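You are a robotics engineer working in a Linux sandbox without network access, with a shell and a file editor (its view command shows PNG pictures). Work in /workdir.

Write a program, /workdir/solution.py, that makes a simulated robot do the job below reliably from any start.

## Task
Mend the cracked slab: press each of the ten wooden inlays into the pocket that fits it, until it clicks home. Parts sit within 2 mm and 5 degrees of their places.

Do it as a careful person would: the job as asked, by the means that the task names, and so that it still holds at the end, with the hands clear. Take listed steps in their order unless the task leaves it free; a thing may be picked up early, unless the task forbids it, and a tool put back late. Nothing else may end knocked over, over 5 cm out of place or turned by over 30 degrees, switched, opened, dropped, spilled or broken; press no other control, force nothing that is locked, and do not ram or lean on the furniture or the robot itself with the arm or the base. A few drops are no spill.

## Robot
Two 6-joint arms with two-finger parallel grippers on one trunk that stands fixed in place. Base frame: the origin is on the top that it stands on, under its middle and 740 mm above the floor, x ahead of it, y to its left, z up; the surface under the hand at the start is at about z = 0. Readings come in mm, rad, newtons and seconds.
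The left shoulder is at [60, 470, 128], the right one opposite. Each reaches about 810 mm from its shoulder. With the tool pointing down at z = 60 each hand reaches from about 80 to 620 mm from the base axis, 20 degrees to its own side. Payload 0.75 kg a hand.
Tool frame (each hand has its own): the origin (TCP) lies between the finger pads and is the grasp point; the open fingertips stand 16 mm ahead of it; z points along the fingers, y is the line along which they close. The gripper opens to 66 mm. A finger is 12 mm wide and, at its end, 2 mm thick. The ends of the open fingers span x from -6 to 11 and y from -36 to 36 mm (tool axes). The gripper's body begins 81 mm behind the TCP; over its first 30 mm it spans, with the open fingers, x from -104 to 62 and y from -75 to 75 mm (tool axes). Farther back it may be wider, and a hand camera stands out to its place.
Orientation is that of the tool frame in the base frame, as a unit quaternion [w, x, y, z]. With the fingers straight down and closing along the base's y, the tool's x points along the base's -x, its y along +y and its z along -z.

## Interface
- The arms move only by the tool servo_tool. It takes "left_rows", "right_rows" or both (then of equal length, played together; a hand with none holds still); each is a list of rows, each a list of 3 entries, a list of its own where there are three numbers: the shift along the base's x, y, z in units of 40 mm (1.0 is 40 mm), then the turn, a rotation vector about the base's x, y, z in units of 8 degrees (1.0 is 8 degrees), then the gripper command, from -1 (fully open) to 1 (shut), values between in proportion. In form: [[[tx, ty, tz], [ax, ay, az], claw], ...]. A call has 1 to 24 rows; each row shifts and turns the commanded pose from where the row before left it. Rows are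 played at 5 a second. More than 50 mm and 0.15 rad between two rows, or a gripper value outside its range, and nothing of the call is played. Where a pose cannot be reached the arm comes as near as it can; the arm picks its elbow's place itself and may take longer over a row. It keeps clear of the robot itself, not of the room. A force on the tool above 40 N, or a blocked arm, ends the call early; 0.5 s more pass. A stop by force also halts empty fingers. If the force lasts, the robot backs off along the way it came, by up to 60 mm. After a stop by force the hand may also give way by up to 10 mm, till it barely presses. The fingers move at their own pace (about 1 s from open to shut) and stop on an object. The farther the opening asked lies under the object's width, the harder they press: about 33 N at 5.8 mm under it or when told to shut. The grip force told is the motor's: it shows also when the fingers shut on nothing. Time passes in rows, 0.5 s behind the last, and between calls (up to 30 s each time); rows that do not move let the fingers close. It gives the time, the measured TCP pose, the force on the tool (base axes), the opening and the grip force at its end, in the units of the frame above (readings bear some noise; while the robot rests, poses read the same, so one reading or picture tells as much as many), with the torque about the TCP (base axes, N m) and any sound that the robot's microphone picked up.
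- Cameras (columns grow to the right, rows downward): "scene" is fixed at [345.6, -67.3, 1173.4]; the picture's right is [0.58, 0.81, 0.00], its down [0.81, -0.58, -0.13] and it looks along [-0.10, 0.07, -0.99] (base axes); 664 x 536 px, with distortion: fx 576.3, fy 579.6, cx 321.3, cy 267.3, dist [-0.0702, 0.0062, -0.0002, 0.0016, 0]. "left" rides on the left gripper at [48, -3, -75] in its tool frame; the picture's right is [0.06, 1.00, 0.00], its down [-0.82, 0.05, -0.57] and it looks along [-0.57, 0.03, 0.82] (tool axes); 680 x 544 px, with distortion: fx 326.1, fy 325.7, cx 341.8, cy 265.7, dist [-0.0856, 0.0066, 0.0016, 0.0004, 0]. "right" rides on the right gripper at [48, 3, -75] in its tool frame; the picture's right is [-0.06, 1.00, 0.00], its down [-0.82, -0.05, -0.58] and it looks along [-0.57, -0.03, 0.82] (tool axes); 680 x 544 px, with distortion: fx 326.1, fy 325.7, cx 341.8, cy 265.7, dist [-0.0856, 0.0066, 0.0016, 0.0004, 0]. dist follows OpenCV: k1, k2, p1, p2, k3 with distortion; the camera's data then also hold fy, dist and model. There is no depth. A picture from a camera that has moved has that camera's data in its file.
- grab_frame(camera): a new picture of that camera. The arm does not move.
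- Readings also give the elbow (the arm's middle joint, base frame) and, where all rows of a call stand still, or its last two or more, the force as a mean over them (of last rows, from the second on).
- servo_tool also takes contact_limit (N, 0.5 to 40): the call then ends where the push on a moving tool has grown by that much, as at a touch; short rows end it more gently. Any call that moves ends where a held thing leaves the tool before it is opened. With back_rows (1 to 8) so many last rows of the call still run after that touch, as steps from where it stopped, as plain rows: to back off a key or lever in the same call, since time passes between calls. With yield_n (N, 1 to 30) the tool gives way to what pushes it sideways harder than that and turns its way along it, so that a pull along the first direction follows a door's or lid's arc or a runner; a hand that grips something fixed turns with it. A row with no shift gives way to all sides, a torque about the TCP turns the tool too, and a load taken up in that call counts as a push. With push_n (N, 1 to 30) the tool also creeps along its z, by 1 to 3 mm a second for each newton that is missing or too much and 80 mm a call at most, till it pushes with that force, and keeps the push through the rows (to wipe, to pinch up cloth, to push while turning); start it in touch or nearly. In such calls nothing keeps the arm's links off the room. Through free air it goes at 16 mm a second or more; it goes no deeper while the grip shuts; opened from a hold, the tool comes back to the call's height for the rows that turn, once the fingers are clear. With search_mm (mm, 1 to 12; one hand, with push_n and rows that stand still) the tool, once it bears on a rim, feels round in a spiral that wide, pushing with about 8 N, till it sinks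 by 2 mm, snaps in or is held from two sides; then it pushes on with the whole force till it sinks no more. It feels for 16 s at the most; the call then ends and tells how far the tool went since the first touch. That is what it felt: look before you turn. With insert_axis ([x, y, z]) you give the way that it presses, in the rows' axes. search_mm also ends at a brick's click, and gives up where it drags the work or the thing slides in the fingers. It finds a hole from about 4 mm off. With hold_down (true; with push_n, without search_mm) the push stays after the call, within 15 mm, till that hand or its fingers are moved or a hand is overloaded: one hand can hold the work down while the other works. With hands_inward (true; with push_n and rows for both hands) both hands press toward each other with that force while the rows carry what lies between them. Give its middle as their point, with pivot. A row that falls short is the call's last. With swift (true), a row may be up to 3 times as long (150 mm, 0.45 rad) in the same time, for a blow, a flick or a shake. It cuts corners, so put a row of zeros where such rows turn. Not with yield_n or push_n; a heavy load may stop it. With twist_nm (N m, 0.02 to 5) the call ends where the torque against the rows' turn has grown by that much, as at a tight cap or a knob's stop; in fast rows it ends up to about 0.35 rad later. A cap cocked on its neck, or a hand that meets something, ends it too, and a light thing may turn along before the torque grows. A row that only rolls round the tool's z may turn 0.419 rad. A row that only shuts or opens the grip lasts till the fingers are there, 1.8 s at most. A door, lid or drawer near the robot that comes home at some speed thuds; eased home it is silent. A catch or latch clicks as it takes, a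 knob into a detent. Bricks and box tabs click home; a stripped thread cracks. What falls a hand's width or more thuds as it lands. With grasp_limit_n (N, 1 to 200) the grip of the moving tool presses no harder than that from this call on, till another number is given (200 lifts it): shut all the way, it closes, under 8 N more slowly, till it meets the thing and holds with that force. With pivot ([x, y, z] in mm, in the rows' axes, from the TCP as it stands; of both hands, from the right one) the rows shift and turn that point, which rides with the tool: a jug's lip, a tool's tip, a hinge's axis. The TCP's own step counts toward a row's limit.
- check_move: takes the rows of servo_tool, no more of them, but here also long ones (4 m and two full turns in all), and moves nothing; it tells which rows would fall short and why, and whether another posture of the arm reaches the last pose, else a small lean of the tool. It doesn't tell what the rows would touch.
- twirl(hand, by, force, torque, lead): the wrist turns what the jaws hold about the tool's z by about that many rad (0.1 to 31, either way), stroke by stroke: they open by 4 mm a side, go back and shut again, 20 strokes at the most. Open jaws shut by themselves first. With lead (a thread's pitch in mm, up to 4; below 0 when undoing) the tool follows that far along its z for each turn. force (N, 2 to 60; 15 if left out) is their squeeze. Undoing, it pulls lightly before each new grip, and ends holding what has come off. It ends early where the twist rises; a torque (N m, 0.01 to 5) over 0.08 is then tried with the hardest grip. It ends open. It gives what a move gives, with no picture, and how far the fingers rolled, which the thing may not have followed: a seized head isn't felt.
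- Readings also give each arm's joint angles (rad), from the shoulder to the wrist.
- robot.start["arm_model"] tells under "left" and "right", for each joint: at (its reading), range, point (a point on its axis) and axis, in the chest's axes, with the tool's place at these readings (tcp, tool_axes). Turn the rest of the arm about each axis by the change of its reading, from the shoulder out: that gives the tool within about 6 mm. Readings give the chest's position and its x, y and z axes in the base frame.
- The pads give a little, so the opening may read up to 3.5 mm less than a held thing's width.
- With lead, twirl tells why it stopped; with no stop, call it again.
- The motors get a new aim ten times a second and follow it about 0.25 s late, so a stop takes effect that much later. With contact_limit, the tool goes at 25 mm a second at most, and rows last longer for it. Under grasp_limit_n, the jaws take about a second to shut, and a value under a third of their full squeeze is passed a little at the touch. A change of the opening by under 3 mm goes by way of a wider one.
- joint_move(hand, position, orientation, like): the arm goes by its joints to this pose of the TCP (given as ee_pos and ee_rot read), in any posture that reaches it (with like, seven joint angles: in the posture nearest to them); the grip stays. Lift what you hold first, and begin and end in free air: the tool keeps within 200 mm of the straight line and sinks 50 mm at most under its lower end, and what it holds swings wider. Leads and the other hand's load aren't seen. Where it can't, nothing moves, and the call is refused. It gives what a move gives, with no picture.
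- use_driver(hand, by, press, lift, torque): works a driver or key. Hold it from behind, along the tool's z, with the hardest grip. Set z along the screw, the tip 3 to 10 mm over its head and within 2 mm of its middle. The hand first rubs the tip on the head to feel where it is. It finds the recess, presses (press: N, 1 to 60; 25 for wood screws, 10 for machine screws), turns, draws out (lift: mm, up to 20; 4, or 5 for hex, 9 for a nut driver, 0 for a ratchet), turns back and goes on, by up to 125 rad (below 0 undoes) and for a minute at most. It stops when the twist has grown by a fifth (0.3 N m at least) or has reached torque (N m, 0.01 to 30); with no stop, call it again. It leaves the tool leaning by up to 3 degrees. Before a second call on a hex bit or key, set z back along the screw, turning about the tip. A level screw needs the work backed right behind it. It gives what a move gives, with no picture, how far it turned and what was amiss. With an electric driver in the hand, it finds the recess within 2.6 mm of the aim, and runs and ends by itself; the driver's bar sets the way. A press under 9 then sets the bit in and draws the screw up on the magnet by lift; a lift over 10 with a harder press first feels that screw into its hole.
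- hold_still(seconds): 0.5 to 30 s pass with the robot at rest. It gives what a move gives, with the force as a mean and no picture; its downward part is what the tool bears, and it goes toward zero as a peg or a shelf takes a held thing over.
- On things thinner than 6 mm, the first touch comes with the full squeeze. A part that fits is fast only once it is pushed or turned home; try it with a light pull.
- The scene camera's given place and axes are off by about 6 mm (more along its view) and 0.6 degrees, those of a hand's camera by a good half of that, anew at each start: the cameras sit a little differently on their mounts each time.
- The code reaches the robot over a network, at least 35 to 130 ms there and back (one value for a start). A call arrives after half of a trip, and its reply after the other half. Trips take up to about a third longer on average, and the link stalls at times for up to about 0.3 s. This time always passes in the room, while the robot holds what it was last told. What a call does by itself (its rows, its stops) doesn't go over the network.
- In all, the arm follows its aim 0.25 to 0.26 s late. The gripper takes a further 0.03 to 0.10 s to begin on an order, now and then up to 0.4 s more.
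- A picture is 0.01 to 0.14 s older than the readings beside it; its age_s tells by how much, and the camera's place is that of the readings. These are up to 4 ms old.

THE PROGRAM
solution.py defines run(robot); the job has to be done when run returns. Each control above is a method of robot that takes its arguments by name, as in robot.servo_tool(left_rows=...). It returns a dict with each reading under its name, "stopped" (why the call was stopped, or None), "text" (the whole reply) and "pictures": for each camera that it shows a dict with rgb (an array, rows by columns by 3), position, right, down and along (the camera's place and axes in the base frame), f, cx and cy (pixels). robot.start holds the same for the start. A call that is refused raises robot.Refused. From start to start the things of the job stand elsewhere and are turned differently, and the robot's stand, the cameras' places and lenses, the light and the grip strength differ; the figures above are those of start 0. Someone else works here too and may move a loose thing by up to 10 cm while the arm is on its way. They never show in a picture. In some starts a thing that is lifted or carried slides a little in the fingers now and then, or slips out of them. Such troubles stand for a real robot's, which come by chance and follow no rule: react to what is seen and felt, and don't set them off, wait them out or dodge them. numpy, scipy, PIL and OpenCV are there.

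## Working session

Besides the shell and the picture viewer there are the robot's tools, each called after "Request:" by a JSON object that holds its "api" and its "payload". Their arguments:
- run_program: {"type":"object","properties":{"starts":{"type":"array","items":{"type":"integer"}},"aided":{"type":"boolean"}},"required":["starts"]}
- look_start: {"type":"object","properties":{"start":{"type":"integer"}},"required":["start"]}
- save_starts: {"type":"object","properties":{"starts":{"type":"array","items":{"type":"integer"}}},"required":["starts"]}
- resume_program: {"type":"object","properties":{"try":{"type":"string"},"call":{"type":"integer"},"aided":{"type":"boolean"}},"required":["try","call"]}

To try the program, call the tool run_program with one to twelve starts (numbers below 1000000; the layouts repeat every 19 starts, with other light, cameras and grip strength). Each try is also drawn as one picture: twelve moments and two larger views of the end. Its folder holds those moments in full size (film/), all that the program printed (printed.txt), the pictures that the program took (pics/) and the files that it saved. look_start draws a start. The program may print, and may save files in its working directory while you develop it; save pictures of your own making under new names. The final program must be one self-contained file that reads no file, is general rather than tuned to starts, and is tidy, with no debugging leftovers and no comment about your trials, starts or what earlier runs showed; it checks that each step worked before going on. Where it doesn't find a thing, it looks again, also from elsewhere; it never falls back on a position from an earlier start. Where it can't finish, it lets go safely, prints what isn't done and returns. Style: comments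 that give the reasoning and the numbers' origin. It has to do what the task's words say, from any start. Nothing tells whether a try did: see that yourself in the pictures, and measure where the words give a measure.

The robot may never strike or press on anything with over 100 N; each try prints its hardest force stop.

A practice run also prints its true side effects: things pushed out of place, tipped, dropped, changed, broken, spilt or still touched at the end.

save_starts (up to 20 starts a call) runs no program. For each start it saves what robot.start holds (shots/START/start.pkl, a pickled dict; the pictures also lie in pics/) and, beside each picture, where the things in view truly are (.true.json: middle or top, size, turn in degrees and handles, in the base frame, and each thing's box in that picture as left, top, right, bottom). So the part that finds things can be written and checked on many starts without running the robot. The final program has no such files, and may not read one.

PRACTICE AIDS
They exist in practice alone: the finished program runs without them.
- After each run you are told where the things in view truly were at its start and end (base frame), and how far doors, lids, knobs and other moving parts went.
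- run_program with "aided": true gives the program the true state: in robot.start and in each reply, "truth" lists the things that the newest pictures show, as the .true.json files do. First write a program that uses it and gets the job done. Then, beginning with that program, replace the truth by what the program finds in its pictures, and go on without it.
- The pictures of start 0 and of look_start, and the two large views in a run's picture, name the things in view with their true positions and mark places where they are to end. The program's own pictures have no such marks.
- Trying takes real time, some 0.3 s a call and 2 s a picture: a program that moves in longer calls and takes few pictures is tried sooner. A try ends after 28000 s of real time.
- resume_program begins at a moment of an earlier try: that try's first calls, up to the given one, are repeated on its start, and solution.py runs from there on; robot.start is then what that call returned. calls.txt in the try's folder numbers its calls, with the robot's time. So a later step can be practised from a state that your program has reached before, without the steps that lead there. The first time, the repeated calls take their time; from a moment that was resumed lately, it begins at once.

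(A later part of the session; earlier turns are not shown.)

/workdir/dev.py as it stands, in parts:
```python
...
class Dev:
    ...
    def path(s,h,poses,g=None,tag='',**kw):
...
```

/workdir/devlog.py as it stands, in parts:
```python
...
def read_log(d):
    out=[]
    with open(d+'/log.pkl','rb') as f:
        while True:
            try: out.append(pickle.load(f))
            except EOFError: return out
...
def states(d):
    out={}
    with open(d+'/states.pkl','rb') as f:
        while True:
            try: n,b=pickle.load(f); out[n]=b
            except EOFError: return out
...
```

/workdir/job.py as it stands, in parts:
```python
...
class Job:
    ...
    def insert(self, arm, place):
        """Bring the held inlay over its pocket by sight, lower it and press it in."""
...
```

Request:
{"api": "run_program", "payload": {"starts": [1040,1041,1052,1054,1056,1057,1058,1061]}}

```text
start 1040: the program ran to its end; ended at 1023 s after 612 calls; force stops 0; side effects: none; picture: runs/032_start1040/film.png
truly, at the start (base frame, mm): butterfly inlay middle [429.0, -340.0, 11.0], turned 1.0 degrees; butterfly inlay middle [220.0, 437.0, 11.0], turned 112.0 degrees; butterfly inlay middle [457.0, 403.0, 11.0], turned 8.0 degrees; butterfly inlay middle [266.0, -248.0, 11.0], turned 34.0 degrees; butterfly inlay middle [367.0, 365.0, 11.0], turned 5.0 degrees; butterfly inlay middle [139.0, -316.0, 11.0], turned 108.0 degrees; butterfly inlay middle [168.0, 355.0, 11.0], turned 31.0 degrees; round inlay middle [76.0, 121.0, 11.0], turned -5.0 degrees; round inlay middle [211.0, -50.0, 11.0], turned 37.0 degrees; round inlay middle [521.0, -361.0, 11.0], turned 1.0 degrees; cracked slab middle [368.0, 50.0, 15.0], turned -90.0 degrees
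truly, at the end (base frame, mm): butterfly inlay middle [369.0, 244.0, 29.0], turned -90.0 degrees; butterfly inlay middle [353.0, 188.0, 29.0], turned 90.0 degrees; butterfly inlay middle [361.0, 135.0, 29.0], turned -90.0 degrees; butterfly inlay middle [362.0, 83.0, 29.0], turned -89.0 degrees; butterfly inlay middle [378.0, 31.0, 29.0], turned 90.0 degrees; butterfly inlay middle [369.0, -21.0, 29.0], turned -89.0 degrees; butterfly inlay middle [368.0, -69.0, 29.0], turned -90.0 degrees; round inlay middle [408.0, -123.0, 29.0], turned -15.0 degrees; round inlay middle [326.0, -118.0, 29.0], turned 132.0 degrees; round inlay middle [429.0, 81.0, 29.0], turned 47.0 degrees
Trying again: dropped on purpose
Trying again: dropped on purpose
Trying again: dropped on purpose
Trying again: dropped on purpose
All ten inlays are home.

start 1041: the program ran to its end; ended at 1472 s after 883 calls; force stops 0; side effects: none; picture: runs/032_start1041/film.png
truly, at the start (base frame, mm): butterfly inlay middle [551.0, -68.0, 11.0], turned -167.0 degrees; butterfly inlay middle [165.0, 274.0, 11.0], turned -81.0 degrees; butterfly inlay middle [272.0, 265.0, 11.0], turned 12.0 degrees; butterfly inlay middle [338.0, -318.0, 11.0], turned 59.0 degrees; butterfly inlay middle [541.0, 89.0, 11.0], turned 67.0 degrees; butterfly inlay middle [440.0, -342.0, 11.0], turned -71.0 degrees; butterfly inlay middle [360.0, 239.0, 11.0], turned 75.0 degrees; round inlay middle [122.0, 65.0, 11.0], turned 69.0 degrees; round inlay middle [185.0, -159.0, 11.0], turned 171.0 degrees; round inlay middle [218.0, -6.0, 11.0], turned -3.0 degrees; cracked slab middle [368.0, -50.0, 15.0], turned -90.0 degrees
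truly, at the end (base frame, mm): butterfly inlay middle [370.0, 141.0, 29.0], turned 92.0 degrees; butterfly inlay middle [356.0, 86.0, 29.0], turned -88.0 degrees; butterfly inlay middle [366.0, 32.0, 29.0], turned 92.0 degrees; butterfly inlay middle [368.0, -20.0, 29.0], turned 92.0 degrees; butterfly inlay middle [386.0, -71.0, 29.0], turned 92.0 degrees; butterfly inlay middle [378.0, -124.0, 29.0], turned -88.0 degrees; butterfly inlay middle [368.0, -327.0, 10.0], turned -13.0 degrees; round inlay middle [421.0, -224.0, 29.0], turned -31.0 degrees; round inlay middle [339.0, -221.0, 29.0], turned 178.0 degrees; round inlay middle [435.0, -19.0, 29.0], turned -134.0 degrees; cracked slab middle [372.0, -44.0, 15.0], turned -88.0 degrees
Trying again: dropped on purpose
Trying again: dropped on purpose
Trying again: dropped on purpose
Trying again: the round 16 has slid in the fingers
Trying again: dropped on purpose
Trying again: the butterfly 72 has slid in the fingers
Trying again: the butterfly 72 has slid in the fingers
Trying again: stopped in row 17 (right hand): the held thing left the tool; the commanded pose is now the measured one
Trying again: stopped in row 23 (right hand): the held thing left the tool; the commanded pose is now the measured one
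Trying again: stopped in row 4 (right hand): the held thing left the tool; the commanded pose is now the measured one
Trying again: no way there
Trying again: out of reach
Trying again: out of reach
Trying again: out of reach
Trying again: out of reach
Trying again: out of reach
Trying again: out of reach
Trying again: out of reach
Trying again: out of reach
Trying again: out of reach
Trying again: out of reach
While clearing the hands: no way there
Not done: butterfly 40

start 1052: the program ran to its end; ended at 1019 s after 626 calls; force stops 0; side effects: none; picture: runs/032_start1052/film.png
truly, at the start (base frame, mm): butterfly inlay middle [187.0, -237.0, 11.0], turned -126.0 degrees; butterfly inlay middle [103.0, 4.0, 11.0], turned 130.0 degrees; butterfly inlay middle [258.0, 230.0, 11.0], turned 4.0 degrees; butterfly inlay middle [598.0, -108.0, 11.0], turned -45.0 degrees; butterfly inlay middle [96.0, 151.0, 11.0], turned -170.0 degrees; butterfly inlay middle [264.0, -384.0, 11.0], turned 94.0 degrees; butterfly inlay middle [533.0, 202.0, 11.0], turned 105.0 degrees; round inlay middle [429.0, 236.0, 11.0], turned 126.0 degrees; round inlay middle [443.0, -319.0, 11.0], turned -94.0 degrees; round inlay middle [559.0, -200.0, 11.0], turned 126.0 degrees; cracked slab middle [368.0, -50.0, 15.0], turned -90.0 degrees
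truly, at the end (base frame, mm): butterfly inlay middle [374.0, 134.0, 29.0], turned 90.0 degrees; butterfly inlay middle [358.0, 79.0, 29.0], turned 89.0 degrees; butterfly inlay middle [365.0, 25.0, 29.0], turned 90.0 degrees; butterfly inlay middle [366.0, -27.0, 29.0], turned -90.0 degrees; butterfly inlay middle [381.0, -79.0, 29.0], turned 90.0 degrees; butterfly inlay middle [371.0, -131.0, 29.0], turned 90.0 degrees; butterfly inlay middle [370.0, -179.0, 29.0], turned 90.0 degrees; round inlay middle [410.0, -233.0, 29.0], turned 19.0 degrees; round inlay middle [328.0, -227.0, 29.0], turned -94.0 degrees; round inlay middle [433.0, -29.0, 29.0], turned 157.0 degrees
Trying again: dropped on purpose
Trying again: dropped on purpose
Trying again: dropped on purpose
Trying again: dropped on purpose
All ten inlays are home.

start 1054: the program ran to its end; ended at 670 s after 433 calls; force stops 0; side effects: none; picture: runs/032_start1054/film.png
truly, at the start (base frame, mm): butterfly inlay middle [167.0, -207.0, 11.0], turned 3.0 degrees; butterfly inlay middle [601.0, 55.0, 11.0], turned 127.0 degrees; butterfly inlay middle [355.0, 394.0, 11.0], turned -172.0 degrees; butterfly inlay middle [111.0, -334.0, 11.0], turned -175.0 degrees; butterfly inlay middle [505.0, 249.0, 11.0], turned 5.0 degrees; butterfly inlay middle [487.0, -219.0, 11.0], turned -166.0 degrees; butterfly inlay middle [528.0, -1.0, 11.0], turned 93.0 degrees; round inlay middle [136.0, -111.0, 11.0], turned -73.0 degrees; round inlay middle [537.0, -315.0, 11.0], turned -144.0 degrees; round inlay middle [185.0, -387.0, 11.0], turned 99.0 degrees; cracked slab middle [318.0, -100.0, 15.0], turned -90.0 degrees
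truly, at the end (base frame, mm): butterfly inlay middle [325.0, 84.0, 29.0], turned -90.0 degrees; butterfly inlay middle [308.0, 29.0, 29.0], turned 90.0 degrees; butterfly inlay middle [315.0, -25.0, 29.0], turned -90.0 degrees; butterfly inlay middle [316.0, -77.0, 29.0], turned 90.0 degrees; butterfly inlay middle [331.0, -129.0, 29.0], turned -90.0 degrees; butterfly inlay middle [321.0, -181.0, 29.0], turned 90.0 degrees; butterfly inlay middle [320.0, -229.0, 29.0], turned 90.0 degrees; round inlay middle [360.0, -283.0, 29.0], turned -68.0 degrees; round inlay middle [278.0, -277.0, 29.0], turned -169.0 degrees; round inlay middle [383.0, -79.0, 29.0], turned -153.0 degrees; cracked slab middle [319.0, -101.0, 15.0], turned -90.0 degrees
Trying again: dropped on purpose
Trying again: dropped on purpose
Trying again: dropped on purpose
Trying again: dropped on purpose
All ten inlays are home.

start 1056: the program ran to its end; ended at 860 s after 553 calls; force stops 0; side effects: none; picture: runs/032_start1056/film.png
truly, at the start (base frame, mm): butterfly inlay middle [494.0, -445.0, 11.0], turned -52.0 degrees; butterfly inlay middle [152.0, 184.0, 11.0], turned 65.0 degrees; butterfly inlay middle [540.0, 408.0, 11.0], turned -46.0 degrees; butterfly inlay middle [241.0, -196.0, 11.0], turned -2.0 degrees; butterfly inlay middle [154.0, 315.0, 11.0], turned -129.0 degrees; butterfly inlay middle [641.0, -143.0, 11.0], turned -137.0 degrees; butterfly inlay middle [275.0, 270.0, 11.0], turned 69.0 degrees; round inlay middle [441.0, 363.0, 11.0], turned -25.0 degrees; round inlay middle [183.0, -224.0, 11.0], turned 90.0 degrees; round inlay middle [385.0, -578.0, 11.0], turned 82.0 degrees; cracked slab middle [368.0, -50.0, 15.0],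 turned -90.0 degrees
truly, at the end (base frame, mm): butterfly inlay middle [373.0, 135.0, 29.0], turned -90.0 degrees; butterfly inlay middle [357.0, 80.0, 29.0], turned -90.0 degrees; butterfly inlay middle [364.0, 26.0, 29.0], turned 90.0 degrees; butterfly inlay middle [365.0, -26.0, 29.0], turned 90.0 degrees; butterfly inlay middle [380.0, -78.0, 29.0], turned -90.0 degrees; butterfly inlay middle [371.0, -130.0, 29.0], turned 90.0 degrees; butterfly inlay middle [370.0, -178.0, 29.0], turned -91.0 degrees; round inlay middle [410.0, -232.0, 29.0], turned 126.0 degrees; round inlay middle [328.0, -226.0, 29.0], turned 92.0 degrees; round inlay middle [432.0, -28.0, 29.0], turned -120.0 degrees
Trying again: dropped on purpose
Trying again: dropped on purpose
Trying again: dropped on purpose
Trying again: dropped on purpose
All ten inlays are home.

start 1057: the program ran to its end; ended at 1140 s after 655 calls; force stops 0; side effects: none; picture: runs/032_start1057/film.png
truly, at the start (base frame, mm): butterfly inlay middle [479.0, -256.0, 11.0], turned -46.0 degrees; butterfly inlay middle [83.0, 292.0, 11.0], turned 176.0 degrees; butterfly inlay middle [416.0, 394.0, 11.0], turned 129.0 degrees; butterfly inlay middle [282.0, -271.0, 11.0], turned -170.0 degrees; butterfly inlay middle [477.0, 130.0, 11.0], turned -38.0 degrees; butterfly inlay middle [260.0, -177.0, 11.0], turned 12.0 degrees; butterfly inlay middle [552.0, 546.0, 11.0], turned -6.0 degrees; round inlay middle [280.0, 514.0, 11.0], turned 135.0 degrees; round inlay middle [85.0, 14.0, 11.0], turned -50.0 degrees; round inlay middle [442.0, -62.0, 11.0], turned 54.0 degrees; cracked slab middle [318.0, 100.0, 15.0], turned -90.0 degrees
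truly, at the end (base frame, mm): butterfly inlay middle [323.0, 281.0, 29.0], turned -91.0 degrees; butterfly inlay middle [307.0, 227.0, 29.0], turned -90.0 degrees; butterfly inlay middle [314.0, 173.0, 29.0], turned -90.0 degrees; butterfly inlay middle [314.0, 121.0, 29.0], turned 90.0 degrees; butterfly inlay middle [329.0, 68.0, 29.0], turned -90.0 degrees; butterfly inlay middle [319.0, 16.0, 29.0], turned 90.0 degrees; butterfly inlay middle [318.0, -32.0, 29.0], turned -90.0 degrees; round inlay middle [357.0, -86.0, 29.0], turned -117.0 degrees; round inlay middle [275.0, -79.0, 29.0], turned -66.0 degrees; round inlay middle [381.0, 118.0, 29.0], turned 103.0 degrees; cracked slab middle [317.0, 96.0, 15.0], turned -90.0 degrees
Trying again: dropped on purpose
Trying again: dropped on purpose
Trying again: dropped on purpose
Trying again: dropped on purpose
All ten inlays are home.

start 1058: the program ran to its end; ended at 1235 s after 763 calls; force stops 0; side effects: none; picture: runs/032_start1058/film.png
truly, at the start (base frame, mm): butterfly inlay middle [386.0, -325.0, 11.0], turned 40.0 degrees; butterfly inlay middle [305.0, 393.0, 11.0], turned -103.0 degrees; butterfly inlay middle [407.0, 305.0, 11.0], turned 103.0 degrees; butterfly inlay middle [91.0, -258.0, 11.0], turned -168.0 degrees; butterfly inlay middle [489.0, 70.0, 11.0], turned 23.0 degrees; butterfly inlay middle [275.0, -351.0, 11.0], turned -102.0 degrees; butterfly inlay middle [106.0, 256.0, 11.0], turned -53.0 degrees; round inlay middle [515.0, 253.0, 11.0], turned -23.0 degrees; round inlay middle [69.0, -145.0, 11.0], turned -159.0 degrees; round inlay middle [495.0, -345.0, 11.0], turned 178.0 degrees; cracked slab middle [318.0, 0.0, 15.0], turned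 -90.0 degrees
truly, at the end (base frame, mm): butterfly inlay middle [323.0, 185.0, 29.0], turned 90.0 degrees; butterfly inlay middle [307.0, 130.0, 29.0], turned -90.0 degrees; butterfly inlay middle [314.0, 76.0, 29.0], turned 90.0 degrees; butterfly inlay middle [315.0, 24.0, 29.0], turned -90.0 degrees; butterfly inlay middle [330.0, -28.0, 29.0], turned 90.0 degrees; butterfly inlay middle [321.0, -80.0, 29.0], turned 90.0 degrees; butterfly inlay middle [320.0, -128.0, 29.0], turned -90.0 degrees; round inlay middle [360.0, -182.0, 29.0], turned -155.0 degrees; round inlay middle [278.0, -176.0, 29.0], turned -95.0 degrees; round inlay middle [382.0, 22.0, 29.0], turned -43.0 degrees
Trying again: dropped on purpose
Trying again: dropped on purpose
Trying again: the butterfly 80 is not where it was
Trying again: dropped on purpose
Trying again: the round 16 has slid in the fingers
Trying again: the round 16 has slid in the fingers
Trying again: the inlay is not where it was
Trying again: dropped on purpose
All ten inlays are home.

start 1061: the program ran to its end; ended at 927 s after 554 calls; force stops 0; side effects: none; picture: runs/032_start1061/film.png
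truly, at the start (base frame, mm): butterfly inlay middle [155.0, -268.0, 11.0], turned 29.0 degrees; butterfly inlay middle [116.0, 150.0, 11.0], turned -32.0 degrees; butterfly inlay middle [223.0, 365.0, 11.0], turned -137.0 degrees; butterfly inlay middle [188.0, 52.0, 11.0], turned -163.0 degrees; butterfly inlay middle [528.0, 155.0, 11.0], turned 7.0 degrees; butterfly inlay middle [435.0, -270.0, 11.0], turned -84.0 degrees; butterfly inlay middle [465.0, 377.0, 11.0], turned 7.0 degrees; round inlay middle [358.0, 500.0, 11.0], turned 66.0 degrees; round inlay middle [223.0, -269.0, 11.0], turned 86.0 degrees; round inlay middle [539.0, 52.0, 11.0], turned -13.0 degrees; cracked slab middle [368.0, 50.0, 15.0], turned -90.0 degrees
truly, at the end (base frame, mm): butterfly inlay middle [373.0, 235.0, 29.0], turned -90.0 degrees; butterfly inlay middle [357.0, 180.0, 29.0], turned -90.0 degrees; butterfly inlay middle [364.0, 126.0, 29.0], turned -90.0 degrees; butterfly inlay middle [365.0, 74.0, 29.0], turned -90.0 degrees; butterfly inlay middle [380.0, 22.0, 29.0], turned 90.0 degrees; butterfly inlay middle [371.0, -30.0, 29.0], turned 90.0 degrees; butterfly inlay middle [370.0, -78.0, 29.0], turned -90.0 degrees; round inlay middle [410.0, -132.0, 29.0], turned 70.0 degrees; round inlay middle [328.0, -126.0, 29.0], turned 79.0 degrees; round inlay middle [432.0, 72.0, 29.0], turned 33.0 degrees
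Trying again: dropped on purpose
Trying again: dropped on purpose
Trying again: dropped on purpose
Trying again: stopped in row 2 (right hand): the held thing left the tool; the commanded pose is now the measured one
Trying again: dropped on purpose
Trying again: the butterfly 40 has slid in the fingers
All ten inlays are home.
```

```bash
cd /workdir && grep -n "no way there" runs/032_start1041/say.txt | head -2; n=$(grep -n "no way there" runs/032_start1041/say.txt | head -1 | cut -d: -f1); sed -n "$((n-62)),$((n+6))p" runs/032_start1041/say.txt | cut -c1-200; python - <<'E'
import sys; sys.path.insert(0,'/workdir')
from devlog import *
from job import *
import clumsy
np.set_printoptions(precision=2,suppress=True)
S=states('/workdir/runs/032_start1041')
for n in sorted(S)[-14:]:
    j=pickle.loads(S[n]); a=j.arms[1]; print(n,a.q,six(a.tool)/U,a.held and a.held.kind.name,a.opening,[x.side for x in j.parked])
print(a.chain.range)
E
```

```text
635:Trying again: no way there
646:While clearing the hands: no way there
press home butterfly 40 0.97 97 [-0.3  0.4 -0.3  0.2 -0.1  0.4]
      settled 0 [ 0.8  0.8 -2.5 -0.4  0.   0.6]
      push 12 [ 394.  -169.1   56.1] [-2.1  0.1 13.2] False
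      push 20 [ 394.3 -168.8   55.9] [-4.6 -2.8 22. ] False
      push 30 [ 394.3 -168.4   55.8] [-7.3 -5.2 32.6] False
      push 2 [ 393.2 -170.3   56.3] [-3.3 -2.5  1.6] False
  slab 0.97 327 [-0.1 -0.4 -0.1  0.1 -0.1  0. ]
press home butterfly 40 0.98 103 [-1.4  0.5  0.9  0.9  2.3 -0. ]
      settled 1 [-0.5 -0.1 -1.8 -0.3 -0.1  0.7]
      push 12 [ 393.6 -169.9   56.2] [ 0.2 -0.5 14.5] False
      push 20 [ 393.7 -169.6   56.1] [-3.6 -2.1 21.9] False
      push 30 [ 393.6 -169.4   56.1] [-5.6 -5.1 33.2] False
      push 2 [ 392.3 -171.4   56.4] [-4.5 -3.8  2.6] False
  slab 0.96 323 [-0.1  0.1 -0.2  0.1 -0.1  0. ]
press home butterfly 40 0.96 103 [-1.3  0.6  1.   1.5  1.5 -0.3]
pick butterfly 40 right 67.9 [ 383.3 -171.    28.8] call 797
  refit 0.96 173 [-1.1  0.9 -0.5  2.6  3.7 -0.1]
  refit 0.90 179 [ 1.6 -0.7  0.9 -1.4  4.4  0.2]
      settled 1 [ 0.3  1.1 -0.7  0.1 -0.1 -0. ]
  shut 8.4 7.9
    #805 1348.7 stopped in row 4 (right hand): the held thing left the tool; the commanded pose is now the measured one []
Trying again: stopped in row 4 (right hand): the held thing left the tool; the commanded pose is now the measured one
  scene slab 0.93 [ 0.6 -0.  -1.1 -0.  -0.  -0.1]
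survey []
  scene slab 0.93 [ 0.4 -0.  -1.  -0.  -0.  -0. ]
survey []
hunt [ 380.8 -172.5]
  slab 0.94 690 [0.1 0.1 0.1 0.  0.1 0.1]
  in pocket? butterfly 40 0.96 94 [-0.  -0.2 -0.9 -0.3  0.  -0.1]
  slab 0.97 322 [-0.  -0.3 -0.2  0.1 -0.1  0. ]
press home butterfly 40 0.98 102 [-1.2  0.4  0.7  0.6  1.7 -0.2]
      settled 1 [-0.3  0.  -0.9  0.1  0.1  0.2]
      push 12 [ 386.  -170.5   56.1] [-0.4  0.5 12.9] False
      push 20 [ 386.2 -170.3   56. ] [-4.1 -2.4 22.6] False
      push 30 [ 386.3 -169.9   56. ] [-7.5 -4.6 33.6] False
      push 2 [ 385.2 -172.    56.3] [-3.9 -3.5  2.5] False
  slab 0.97 327 [ 0.2  0.1 -0.1  0.1 -0.1  0. ]
press home butterfly 40 0.98 103 [-1.   0.5  0.5  1.2  1.3 -0.3]
      settled 1 [ 0.3  0.9 -0.6  0.3 -0.1  0.4]
      push 12 [ 379.7 -170.1   55.9] [ 0.7  0.7 14.6] False
      push 20 [ 379.8 -170.    55.9] [-2.5 -2.5 22. ] False
      push 30 [ 379.9 -169.7   55.7] [-6.  -6.3 30.8] False
      push 2 [ 377.8 -171.7   56.4] [-2.6 -3.1  2.3] False
  slab 0.96 319 [-0.5 -0.1 -0.1  0.1 -0.   0. ]
press home butterfly 40 0.95 98 [-0.8  0.5  0.1  1.3  0.6 -0.2]
      settled 2 [-1.2  0.9 -1.7 -0.1  0.3  0.2]
      push 12 [ 393.7 -170.3   56. ] [ 0.7 -0.6 13.9] False
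      push 20 [ 393.8 -170.1   56. ] [-3.3 -3.9 22.3] False
      push 30 [ 393.8 -170.    56. ] [-6.1 -6.3 33.2] False
      push 2 [ 392.1 -171.9   56.3] [-3.  -2.7  2.7] False
  slab 0.96 325 [ 0.1 -0.3 -0.3  0.1 -0.1 -0. ]
press home butterfly 40 0.97 102 [-1.1  0.3  0.5  0.7  1.3 -0.2]
pick butterfly 40 right 68.7 [ 383.1 -171.3   28.7] call 846
  refit 0.94 181 [ 3.3  0.2 -6.4 -0.7 -4.8  0.5]
  refit 0.83 98 [-3.6  1.9  1.9 -0.2 -0.  -0.5]
      settled 0 [ 0.3 -1.4  0.1 -0.1  0.2  0. ]
  shut 39.1 40
deliver butterfly 40 inf -2.5
  held 1.00 121 [-0.1  3.2 -4.4  5.3 -0.2 -0.1]
      push 3 [ 388.  -328.9   16.9] [-6.6 -1.4  7.4] False
  set down [ 381.4 -328.4    9.6   64.3  -76.6  -76.6] [ 0.3  0.6  0.9  0.1 -0.1 -0. ] [-6.6 -1.4  7.4]
pick butterfly 40 right 47.6 [ 370.9 -325.9    9.6] call 863
Trying again: no way there
Trying again: out of reach
Trying again: out of reach
Trying again: out of reach
Trying again: out of reach
Trying again: out of reach
Trying again: out of reach
833 [0.74 0.37 1.57 0.02 1.26 0.79] [ 379.7  -169.84   81.31   -0.78 -179.57    0.25] None 1.9 ['left']
844 [0.71 0.4  1.52 0.02 1.28 0.77] [ 394.36 -170.27   81.12   -0.44 -179.82    0.16] None 1.2 ['left']
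846 [0.73 0.36 1.53 0.02 1.3  0.78] [ 386.42 -170.64   95.54    0.84  179.83    0.23] None 65.7 ['left']
855 [0.46 0.26 1.96 0.88 0.88 1.47] [ 380.64 -178.39   64.87 -102.82 -107.15  -35.02] butterfly 40 39.1 ['left']
863 [ 0.19  0.88  1.16  0.37  2.1  -2.72] [ 415.   -333.94   32.88 -153.21   13.07   84.66] None 58.9 ['left']
865 [ 0.19  0.88  1.16  0.37  2.1  -2.72] [ 415.41 -334.24   33.8  -153.27   13.26   84.52] None 66.0 ['left']
867 [ 0.19  0.88  1.15  0.37  2.1  -2.72] [ 415.71 -334.23   34.1  -153.37   13.09   84.58] None 66.0 ['left']
869 [ 0.19  0.87  1.16  0.37  2.1  -2.72] [ 415.53 -334.34   34.31 -153.49   13.08   84.37] None 66.0 ['left']
871 [ 0.19  0.87  1.15  0.37  2.1  -2.72] [ 415.73 -334.33   34.61 -153.4    13.07   84.32] None 66.0 ['left']
873 [ 0.19  0.87  1.15  0.37  2.1  -2.72] [ 416.03 -334.32   34.91 -153.49   13.08   84.37] None 66.0 ['left']
875 [ 0.19  0.87  1.15  0.37  2.1  -2.72] [ 416.14 -334.33   35.23 -153.61   13.07   84.17] None 66.0 ['left']
877 [ 0.19  0.87  1.15  0.37  2.1  -2.72] [ 416.54 -334.22   35.53 -153.51   13.07   84.11] None 66.0 ['left']
879 [ 0.19  0.87  1.15  0.37  2.1  -2.72] [ 416.65 -334.22   35.74 -153.59   13.07   83.97] None 66.0 ['left']
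881 [ 0.19  0.87  1.15  0.37  2.1  -2.72] [ 416.75 -334.22   35.94 -153.58   13.08   83.97] None 66.0 ['left']
[[-3.05  3.05]
 [-1.82  1.22]
 [ 0.03  3.11]
 [-3.05  3.05]
 [-1.83  2.2 ]
 [-3.05  3.05]]
```

```bash
cd /workdir && grep -n "butterfly 40\|Trying\|DROP\|pop" runs/032_start1041/say.txt | cut -c1-170 | head -60
```

```text
18:DROP butterfly 56 slab [ 343.1 -206.8   30. ] [ 0. -0.]
19:Trying again: dropped on purpose
142:DROP butterfly 80 slab [304.2  70.3  30. ] [-0. -0.]
143:Trying again: dropped on purpose
195:DROP round 16 edge [280.1 -88.4  30. ] [20.8  8.6]
196:Trying again: dropped on purpose
215:Trying again: the round 16 has slid in the fingers
249:pick butterfly 40 left 9.0 [363.6 238.4  11. ] call 329
250:  examine butterfly 40 0.81 159 [-0.3  0.5 -2.5  0.5  0.1 -0.1]
255:deliver butterfly 40 inf 14.3
259:pick butterfly 40 right 0.0 [235.3  11.5  11. ] call 349
260:  examine butterfly 40 0.86 170 [-1.4  1.2 -4.4  0.7  0.8 -1.1]
265:deliver butterfly 40 0.0 12.7
278:    #374 622.2  ['heard: pop']
282:press home butterfly 40 0.99 105 [-0.6  0.2  0.4 -0.1  0.5 -0.8]
289:press home butterfly 40 0.97 102 [-0.5 -0.1  0.4 -0.9  0.4 -0.6]
296:press home butterfly 40 0.97 103 [-0.5  0.1  0.5 -0.2  0.4 -0.7]
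303:press home butterfly 40 0.98 104 [-0.5  0.4  0.6  0.3  0.3 -0.6]
304:pick butterfly 40 right 19.6 [ 373.5 -179.2   29.2] call 405
312:DROP butterfly 72 slab [357.6  51.6  30. ] [-0. -0.]
313:Trying again: dropped on purpose
347:Trying again: the butterfly 72 has slid in the fingers
363:Trying again: the butterfly 72 has slid in the fingers
368:Trying again: stopped in row 17 (right hand): the held thing left the tool; the commanded pose is now the measured one
376:  examine butterfly 40 0.35 60 [  0.3 -12.4   5.6   0.    0.8  -4.1]
404:Trying again: stopped in row 23 (right hand): the held thing left the tool; the commanded pose is now the measured one
488:drag butterfly 40 [ 384.  -171.4   35.7] [-10.4  38.6   0. ]
491:    #675 1157.3  ['heard: pop']
496:  in pocket? butterfly 40 0.98 97 [ 0.2 -0.2  0.  -0.7 -1.3 -0.6]
503:press home butterfly 40 0.98 103 [-0.7  0.3  0.5  0.2  0.7 -0.8]
510:press home butterfly 40 0.98 104 [-0.7  0.5  0.7  0.6  0.6 -0.6]
517:press home butterfly 40 0.99 104 [-0.4  0.3  0.3  0.1  0.1 -0.8]
524:press home butterfly 40 1.00 106 [-0.4  0.2  0.4 -0.2  0.1 -0.8]
525:pick butterfly 40 right 58.9 [ 383.3 -171.1   28.8] call 716
529:    #723 1227.4  ['heard: pop']
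531:deliver butterfly 40 inf 2.2
535:pick butterfly 40 right 28.6 [ 234.1 -244.1   20. ] call 730
540:deliver butterfly 40 8.3 11.1
544:pick butterfly 40 right 0.0 [ 235.  -229.4   11. ] call 745
545:  examine butterfly 40 0.90 177 [ 0.7  0.2 -1.4  0.2 -0.5 -0.2]
550:deliver butterfly 40 0.0 12.6
566:press home butterfly 40 0.95 99 [-0.7  0.1  0.3  0.2  0.8 -0.1]
573:press home butterfly 40 0.97 97 [-0.3  0.4 -0.3  0.2 -0.1  0.4]
580:press home butterfly 40 0.98 103 [-1.4  0.5  0.9  0.9  2.3 -0. ]
587:press home butterfly 40 0.96 103 [-1.3  0.6  1.   1.5  1.5 -0.3]
588:pick butterfly 40 right 67.9 [ 383.3 -171.    28.8] call 797
594:Trying again: stopped in row 4 (right hand): the held thing left the tool; the commanded pose is now the measured one
601:  in pocket? butterfly 40 0.96 94 [-0.  -0.2 -0.9 -0.3  0.  -0.1]
603:press home butterfly 40 0.98 102 [-1.2  0.4  0.7  0.6  1.7 -0.2]
610:press home butterfly 40 0.98 103 [-1.   0.5  0.5  1.2  1.3 -0.3]
617:press home butterfly 40 0.95 98 [-0.8  0.5  0.1  1.3  0.6 -0.2]
624:press home butterfly 40 0.97 102 [-1.1  0.3  0.5  0.7  1.3 -0.2]
625:pick butterfly 40 right 68.7 [ 383.1 -171.3   28.7] call 846
630:deliver butterfly 40 inf -2.5
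634:pick butterfly 40 right 47.6 [ 370.9 -325.9    9.6] call 863
635:Trying again: no way there
636:Trying again: out of reach
637:Trying again: out of reach
638:Trying again: out of reach
639:Trying again: out of reach
```

```bash
cd /workdir && sed -n '265,312p;486,535p;550,566p' runs/032_start1041/say.txt | cut -c1-190; grep -l "heard: pop\|, pop" runs/*/say.txt runs/*/printed.txt 2>/dev/null; python - <<'E'
import sys; sys.path.insert(0,'/workdir')
from devlog import *
for n,name,kw,r in read_log('/workdir/runs/032_start1041'):
    if 366<=n<=377:
        print(n,name,{k:(len(v),v[0]) if 'rows' in k else v for k,v in kw.items()}, r.get('clock'), r.get('right_ee_pos'), r.get('right_gripper_width'), r.get('right_wrist_force'),[l for l in r['text'].split('\n') if 'heard' in l])
E
```

```text
deliver butterfly 40 0.0 12.7
  still 0.96 73
  held 0.96 73 [-0.  -0.  -0.   0.   0.1 -0. ]
  slab 0.92 268 [-1.1 -0.4 -0.3  0.1 -0.  -0.1]
  still 0.95 73
  held 0.95 73 [-0.1  0.  -0.   0.   0.1 -0. ]
  slab 0.87 212 [ 0.1  0.1 -0.1  0.1 -0.   0.1]
      settled 4 [ 0.2 -0.4 -0.  -0.4 -0.3  0.8]
  hover [ 0.2  1.   3.1  0.7  0.  -0.8]
  down [-1.1 -0.1 -0.7  0.2  0.4 -0.8] [-2.5 -1.1  2.5]
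      push 6 [ 376.9 -179.6   52.3] [-0.3  0.1  3.3] False
    #373 621.0  ['heard: snap']
      push 12 [ 377.1 -179.5   46.2] [-1.7 -2.7 14.7] True
    #374 622.2  ['heard: pop']
      push 2 [ 376.9 -179.5   46.3] [-0.6 -0.9  0.3] False
    #375 623.1  ['heard: snap']
  slab 0.92 354 [-0.3 -0.1 -0.1  0.1 -0.1  0. ]
press home butterfly 40 0.99 105 [-0.6  0.2  0.4 -0.1  0.5 -0.8]
      settled 0 [ 0.9 -0.6 -2.5  0.1  0.  -0.1]
      push 12 [ 375.8 -178.7   56.5] [-1.6 -1.4 14.9] False
      push 20 [ 375.8 -178.4   56.5] [-4.6 -3.4 21.7] False
      push 30 [ 375.8 -178.4   56.6] [-7.9 -6.7 32.8] False
      push 2 [ 373.7 -180.1   56.4] [-2.  -1.2  1.9] False
  slab 0.95 366 [ 0.3  0.1 -0.3  0.1 -0.1 -0. ]
press home butterfly 40 0.97 102 [-0.5 -0.1  0.4 -0.9  0.4 -0.6]
      settled 0 [ 1.  -0.2 -2.2 -0.3  0.1  0.1]
      push 12 [ 370.  -178.    56.6] [-2.1 -2.8 13.7] False
      push 20 [ 370.  -178.    56.6] [-3.4 -3.4 21. ] False
      push 30 [ 369.9 -178.    56.6] [-6.7 -6.8 32.2] False
      push 2 [ 368.3 -179.5   56.4] [-2.8 -2.2  1.5] False
  slab 0.95 362 [-0.2  0.1 -0.1  0.1 -0.1  0.1]
press home butterfly 40 0.97 103 [-0.5  0.1  0.5 -0.2  0.4 -0.7]
      settled 0 [-0.4 -0.  -2.6 -0.4  0.5  0.3]
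      push 12 [ 383.3 -179.7   56.3] [-2.7 -0.5 15.1] False
      push 20 [ 383.3 -179.7   56.3] [-7.3 -5.5 21.7] False
      push 30 [ 383.3 -179.7   56.3] [-8.1 -6.2 32.2] False
      push 2 [ 382.1 -180.8   56.4] [-3.9 -1.8  1.4] False
  slab 0.94 361 [ 0.  -0.1 -0.3  0.1 -0.1 -0. ]
press home butterfly 40 0.98 104 [-0.5  0.4  0.6  0.3  0.3 -0.6]
pick butterfly 40 right 19.6 [ 373.5 -179.2   29.2] call 405
  refit 0.88 144 [  5.3  -1.6 -11.5  -0.9  -3.7   0.7]
pick butterfly 72 left 12.1 [546.2  89.7  11. ] call 407
  examine butterfly 72 0.99 206 [ 0.3 -0.5  0.8  0.  -0.1  1.1]
  refit 0.90 186 [ 0.3 -0.2 -0.2 -0.9  0.6 -0.1]
      settled 2 [ 1.3 -0.5 -0.2  0.1 -0.1  0.1]
  shut 14.6 12.5
  held 1.00 94 [-0.7 -0.1 -0.3 -0.1 -0.2  0.1]
DROP butterfly 72 slab [357.6  51.6  30. ] [-0. -0.]
      push 2 [376.3 141.6  49.5] [ 0.5 -1.1  5.8] True
  refit 0.80 115 [ 5.2  9.3  7.  -2.   0.4  1.9]
drag butterfly 40 [ 384.  -171.4   35.7] [-10.4  38.6   0. ]
      settled 0 [ 0.2 -0.2 -0.   0.3  0.1  0.3]
  dragged [-11.1  34.4  -3.9  -0.6  -0.1   0.7] [-5.3 -5.3  1.2]
    #675 1157.3  ['heard: pop']
  scene slab 0.92 [ 0.3 -0.6 -0.9 -0.1 -0.   0. ]
survey []
hunt [ 380.8 -172.8]
  slab 0.86 428 [ 0.   0.2 -0.2 -0.  -0.   0.1]
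  in pocket? butterfly 40 0.98 97 [ 0.2 -0.2  0.  -0.7 -1.3 -0.6]
  slab 0.95 365 [ 0.3 -0.1  0.1  0.1  0.  -0. ]
press home butterfly 56 0.96 118 [ 0.1  0.  -0.6 -0.1 -0.6  0.3]
      settled 0 [-0.2  0.8 -1.1 -0.2  0.2 -0.1]
    #683 1169.4  ['heard: snap']
      push 2 [ 385.4 -122.8   56.6] [1.4 1.1 4.7] True
  slab 0.95 325 [-0.3 -0.2 -0.3  0.1 -0.1  0. ]
press home butterfly 40 0.98 103 [-0.7  0.3  0.5  0.2  0.7 -0.8]
      settled 1 [-1.   0.9 -1.4 -0.3 -0.1  0.2]
      push 12 [ 386.  -170.4   56.5] [-1.4 -2.1 14.9] False
      push 20 [ 385.9 -170.    56.6] [-3.8 -4.2 22. ] False
      push 30 [ 385.8 -169.5   56.6] [-6.1 -6.4 32.2] False
      push 2 [ 384.3 -171.5   56.4] [-3.1 -3.1  2.6] False
  slab 0.96 319 [ 0.   0.   0.1  0.1 -0.1  0. ]
press home butterfly 40 0.98 104 [-0.7  0.5  0.7  0.6  0.6 -0.6]
      settled 1 [ 0.5 -0.2 -1.2 -0.2 -0.1  0.1]
      push 12 [ 377.5 -171.5   56.3] [-1.7 -2.8 13.9] False
      push 20 [ 377.5 -171.5   56.4] [-4.6 -4.8 21.7] False
      push 30 [ 377.4 -171.4   56.4] [-7.7 -6.6 32.9] False
      push 2 [ 376.2 -172.4   56.4] [-3.4 -3.3  1.1] False
  slab 0.95 321 [ 0.1 -0.  -0.1  0.2 -0.1  0. ]
press home butterfly 40 0.99 104 [-0.4  0.3  0.3  0.1  0.1 -0.8]
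      settled 0 [-0.5 -0.1 -0.3 -0.5 -0.2  0.2]
      push 12 [ 393.3 -171.3   56.3] [ 0.2 -0.3 14.4] False
      push 20 [ 393.2 -171.2   56.3] [-4.1 -4.3 20.9] False
      push 30 [ 393.2 -171.2   56.3] [-6.3 -7.1 34.5] False
      push 2 [ 391.4 -172.8   56.4] [-3.9 -3.4  1.8] False
  slab 0.96 321 [ 0.3  0.2 -0.2  0.2 -0.1  0. ]
press home butterfly 40 1.00 106 [-0.4  0.2  0.4 -0.2  0.1 -0.8]
pick butterfly 40 right 58.9 [ 383.3 -171.1   28.8] call 716
  refit 0.78 147 [-2.4  0.4 -5.1  1.4  4.2 -0.3]
  refit 0.81 161 [ 3.  -0.3  5.2  1.6 -3.8  0.9]
      settled 0 [ 0.4  1.2  0.7 -0.1  0.2  0. ]
    #723 1227.4  ['heard: pop']
  shut 12.7 7.9
deliver butterfly 40 inf 2.2
  held 0.93 101 [ 3.4 -0.5  0.1  3.6 -4.3  1.4]
      push 3 [ 236.5 -260.    30.8] [-2.9 -1.5  3.1] False
  set down [ 235.7 -255.4   20.   -76.6   64.3   76.6] [ 0.3  0.3  1.8  0.9  0.1 -0.2] [-2.9 -1.5  3.1]
pick butterfly 40 right 28.6 [ 234.1 -244.1   20. ] call 730
deliver butterfly 40 0.0 12.6
  still 0.95 73
  held 0.95 73 [-0.1 -0.  -0.   0.   0.1  0. ]
  slab 0.96 206 [-0.2  0.2  0.   0.2 -0.1  0. ]
  still 0.95 73
  held 0.95 73 [-0.  -0.  -0.  -0.   0.1  0. ]
  slab 0.92 183 [ 0.2 -0.2  0.1  0.2 -0.1  0. ]
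      settled 1 [-0.6 -0.1 -1.4 -0.1 -0.3 -0.2]
  hover [ 1.   0.5  4.5  0.3 -0.1  0.2]
  down [-0.2 -0.5 -1.  -0.1  0.5  0.4] [-1.  0.  1.]
      push 6 [ 386.8 -170.8   49.7] [1.1 0.7 2. ] False
      push 12 [ 387.  -170.7   46.2] [-1.7 -1.5 14.2] False
      push 12 [ 387.  -170.7   46.4] [-1.6 -1.5 12.2] False
      push 20 [ 387.  -170.8   46.3] [-3.7 -3.3 20.4] False
      push 2 [ 386.4 -171.1   46.6] [-1.7 -2.   0.8] False
  slab 0.98 325 [ 0.9  0.6  0.2  0.3 -0.3 -0.1]
press home butterfly 40 0.95 99 [-0.7  0.1  0.3  0.2  0.8 -0.1]
runs/025_start1012/say.txt
runs/029_start1024/say.txt
runs/030_start1041/say.txt
runs/032_start1040/say.txt
runs/032_start1041/say.txt
runs/032_start1057/say.txt
runs/014_start0/printed.txt
runs/020_start102/printed.txt
runs/022_start106/printed.txt
366 grab_frame {'camera': 'right'} None None None None []
367 servo_tool {'right_rows': (2, [[-0.0043024460394391895, 0.030947492377963924, -0.16285696855975118], [-0.024961053079110278, 0.06414195494701022, -0.024998448801655172], 1.0])} 613.4 [375.5, -187.8, 62.9] 10.2 [1.5, 1.9, 1.1] []
368 servo_tool {'right_rows': (2, [[0.005861767964327668, 0.04343960902816733, 0.04005372449947089], [0.06461609251071086, -0.028366231359936895, -0.026022259996910463], 1.0])} 614.4 [376.1, -186.4, 61.9] 10.2 [3.1, 2.6, -0.8] []
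369 servo_tool {'right_rows': (2, [[-0.006762637977610097, 0.012846678416937606, 0.015491408757476677], [0.02836815059645001, -0.005958523726036494, -0.014199020742491042], 1.0])} 615.4 [376.0, -186.4, 61.9] 10.2 [2.1, 1.0, -0.4] []
370 servo_tool {'right_rows': (2, [[-0.009536031803017408, 0.012964429193504401, 0.009520719417722034], [0.01824477343832041, 0.003020084322443697, -0.024286392089545892], 1.0])} 616.4 [375.0, -185.5, 61.9] 10.2 [3.3, 3.4, -0.3] []
371 servo_tool {'right_rows': (5, [[-0.016280341206623916, -0.01417663564293008, -0.1206370189391528], [-0.05149742687988621, 0.06101546990891503, -0.005773979282718663], 1.0])} 618.0 [373.9, -186.4, 58.2] 10.2 [-2.5, -1.1, 2.5] []
372 servo_tool {'right_rows': (3, [[0.0, 0.0, 0.0], [0.0, 0.0, 0.0], 1.0]), 'push_n': 6, 'insert_axis': [0, 0, -1]} 619.2 [375.6, -186.2, 52.5] 10.2 [-0.3, 0.1, 3.3] []
373 servo_tool {'right_rows': (6, [[0.0, 0.0, 0.0], [0.0, 0.0, 0.0], 1.0]), 'push_n': 12, 'insert_axis': [0, 0, -1]} 621.0 [375.8, -186.1, 46.4] 10.2 [-1.7, -2.7, 14.7] ['heard: snap']
374 servo_tool {'right_rows': (3, [[0.0, 0.0, 0.0], [0.0, 0.0, 0.0], 1.0]), 'push_n': 2, 'insert_axis': [0, 0, -1]} 622.2 [375.6, -186.1, 46.5] 10.2 [-0.6, -0.9, 0.3] ['heard: pop']
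375 servo_tool {'right_rows': (1, [[0.0, 0.0, 0.0], [0.0, 0.0, 0.0], 0.08484848484848484])} 623.1 [373.5, -186.9, 46.8] 30.1 [-3.7, -1.7, 0.5] ['heard: snap']
376 servo_tool {'right_rows': (4, [[0.04619852347503724, 0.033127522109965925, 0.5065956737714054], [0.10907162894541149, -0.12299436927656864, 0.0037323447576980816], 0.08484848484848484])} 624.5 [373.9, -187.3, 77.7] 30.1 [0.6, -0.2, -2.9] []
377 servo_tool {'right_rows': (2, [[0.007270707118568964, 0.05904930253437968, 0.4243083685995259], [-0.05326868905364856, -0.22054473039422, 0.1865216105153162], -1.0])} 625.6 [376.1, -187.0, 94.2] 66.0 [0.7, -0.3, -4.1] []
```

```bash
cd /workdir && for d in 025_start1012 029_start1024 030_start1041 032_start1040 032_start1057; do echo == $d; grep -B4 -A7 "heard: pop\|, pop" runs/$d/say.txt | cut -c1-150 | head -30; done; cat runs/0[23]*/say.txt | grep -o "\['heard[^]]*\]" | sort | uniq -c | sort -rn | head
```

```text
== 025_start1012
  held 0.87 92 [  5.1  -0.5   0.1   0.1 -12.1   0.1]
  no click [  5.   -0.7 -11.7   0.4 -12.3  -0.3]
Trying again: the butterfly 56 does not go into its pocket
    #64 103.7  ['heard: snap']
    #65 104.7  ['heard: pop']
  scene slab 0.91 [-0.2  0.1 -0.2  0.  -0.  -0.1]
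survey [('b88', 510, -485), ('r16', 337, -291), ('b48', 190, -14), ('b64', 127, 62), ('b72', 252, 260), ('r30', 594, -68), ('b80', 361, 234), ('b40', 
  slab 0.90 436 [ 0.1 -0.4  0.5  0.   0.   0. ]
press home butterfly 56 0.94 119 [-0.7  0.   0.3 -0.8  0.7 -0.4]
      settled 1 [-1.1 -0.5 -1.9  0.  -0.1  0.6]
    #74 119.3  ['heard: snap']
      push 12 [ 376.6 -129.2   56.9] [-3.8 -2.4 13.2] True
--
  hover [ 0.4  0.1  2.  -0.  -0.4  0. ]
  down [-0.2 -0.4 -4.6  0.3  0.  -0.2] [ 2.5 -3.4  1.9]
    #149 238.3  ['heard: snap']
      push 6 [359.6  28.   47.1] [ 3.8 -4.9  2.8] True
    #150 239.5  ['heard: pop']
      push 2 [359.7  28.   46.9] [ 2.  -1.   3.9] False
  still 0.96 93
  held 0.96 93 [ 0.1  0.  -0.  -0.  -0.1 -0.1]
  slab 0.90 517 [-0.4 -0.2 -0.1 -0.   0.  -0.1]
press home butterfly 80 0.96 167 [-0.  -0.5 -0.5 -0.8 -1.6 -0.8]
      settled 0 [ 0.1 -0.   2.4 -0.3 -0.1 -0.2]
    #160 258.6  ['heard: snap']
== 029_start1024
      push 6 [385.4  28.8  57.7] [ 1.4 -2.5 11.8] False
    #42 90.4 stopped in row 2 (left hand): it sank and bears again, or is held from two sides; the commanded pose is now the measured one ['heard: sna
      push 12 search_mm [385.3  28.1  46.6] [ 4.  -7.7  4.5] True
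  searched [ -1.2   2.2 -12.2   1.3   0.9  -0.2]
    #43 91.6  ['heard: pop']
      push 2 [385.5  28.   46.6] [ 3.1 -6.   3.4] False
  slab 0.92 494 [ 1.7 -0.8  0.   0.3  0.1  0.1]
press home butterfly 72 0.97 165 [-0.4  0.   0.9 -0.7  0.2 -0.4]
      settled 2 [-0.   0.2 -1.3  0.1  0.2 -0. ]
    #53 107.4  ['heard: snap']
      push 2 [389.9  29.8  57.6] [-2.7  2.5  4.4] True
pick butterfly 64 left 0.0 [185.3 167.   11. ] call 55
== 030_start1041
      push 12 search_mm [365.5  23.3  47. ] [-1.6  2.7  0.5] False
  searched [  0.3  -0.  -13.8  -0.1  -0.3  -0.2]
    #218 370.1  ['heard: snap']
      push 12 [365.7  23.   46.8] [-2.2  2.1 14.2] True
    #219 371.3  ['heard: pop']
      push 2 [365.6  23.2  47. ] [-5.1  7.7  1.1] False
  slab 0.90 506 [-0.6  0.5  0.2  0.1  0.  -0.1]
press home butterfly 80 0.96 161 [ 0.4 -0.4 -0.7 -0.6 -1.5 -0.4]
      settled 1 [-0.6  0.1  1.8  0.1  0.1 -0.3]
    #228 388.0  ['heard: snap']
      push 2 [372.   25.3  56.8] [ 2.7 -4.   4.3] True
pick round 16 right 1.9 [221.5  -5.6  11. ] call 230
== 032_start1040
  searched [  2.    0.8 -11.   -0.5   0.8   0.5]
      push 12 [356.3 -68.7  46.7] [-3.7 -4.3 14.7] False
    #474 807.5  ['heard: snap']
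      push 12 [356.3 -68.7  46.8] [-2.2 -4.6 12.1] True
    #475 808.7  ['heard: pop']
      push 2 [356.4 -68.7  46.8] [-3.5 -4.   2.4] False
  slab 0.90 327 [-0.3  0.5 -0.3  0.2 -0.   0.2]
press home butterfly 40 0.98 101 [0.2 0.5 0.4 0.1 0.3 0.1]
      settled 0 [ 0.4 -0.4  2.   0.1 -0.2  0.1]
    #483 822.8  ['heard: snap']
      push 2 [363.8 -67.6  56.6] [-1.  -0.1  4.4] True
pick butterfly 48 right 9.0 [ 261.4 -247.1   11. ] call 485
== 032_start1057
      push 12 search_mm [309.  -33.7  46.6] [0.4 0.  0.9] False
  searched [  0.   -1.9 -11.7   0.    0.    0.6]
    #403 676.7  ['heard: snap']
      push 12 [309.2 -33.5  46.5] [-1.  -1.9 16. ] True
    #404 677.8  ['heard: pop']
      push 2 [309.5 -33.6  46.6] [-2.1 -5.2  0.2] False
  slab 0.91 375 [-0.1  0.5  0.3  0.   0.   0. ]
press home butterfly 40 0.92 96 [-0.4  0.1  0.3 -0.4  0.4  0.1]
      settled 3 [ 0.4 -0.3  1.  -0.2 -0.4  0.6]
    #416 697.0  ['heard: snap']
      push 12 [314.8 -34.2  56.5] [-0.2 -0.1 14.5] True
      push 2 [314.7 -34.8  56.7] [-0.3 -2.5  2.8] True
    403 ['heard: snap']
      9 ['heard: pop']
      2 ['heard: thud']
```

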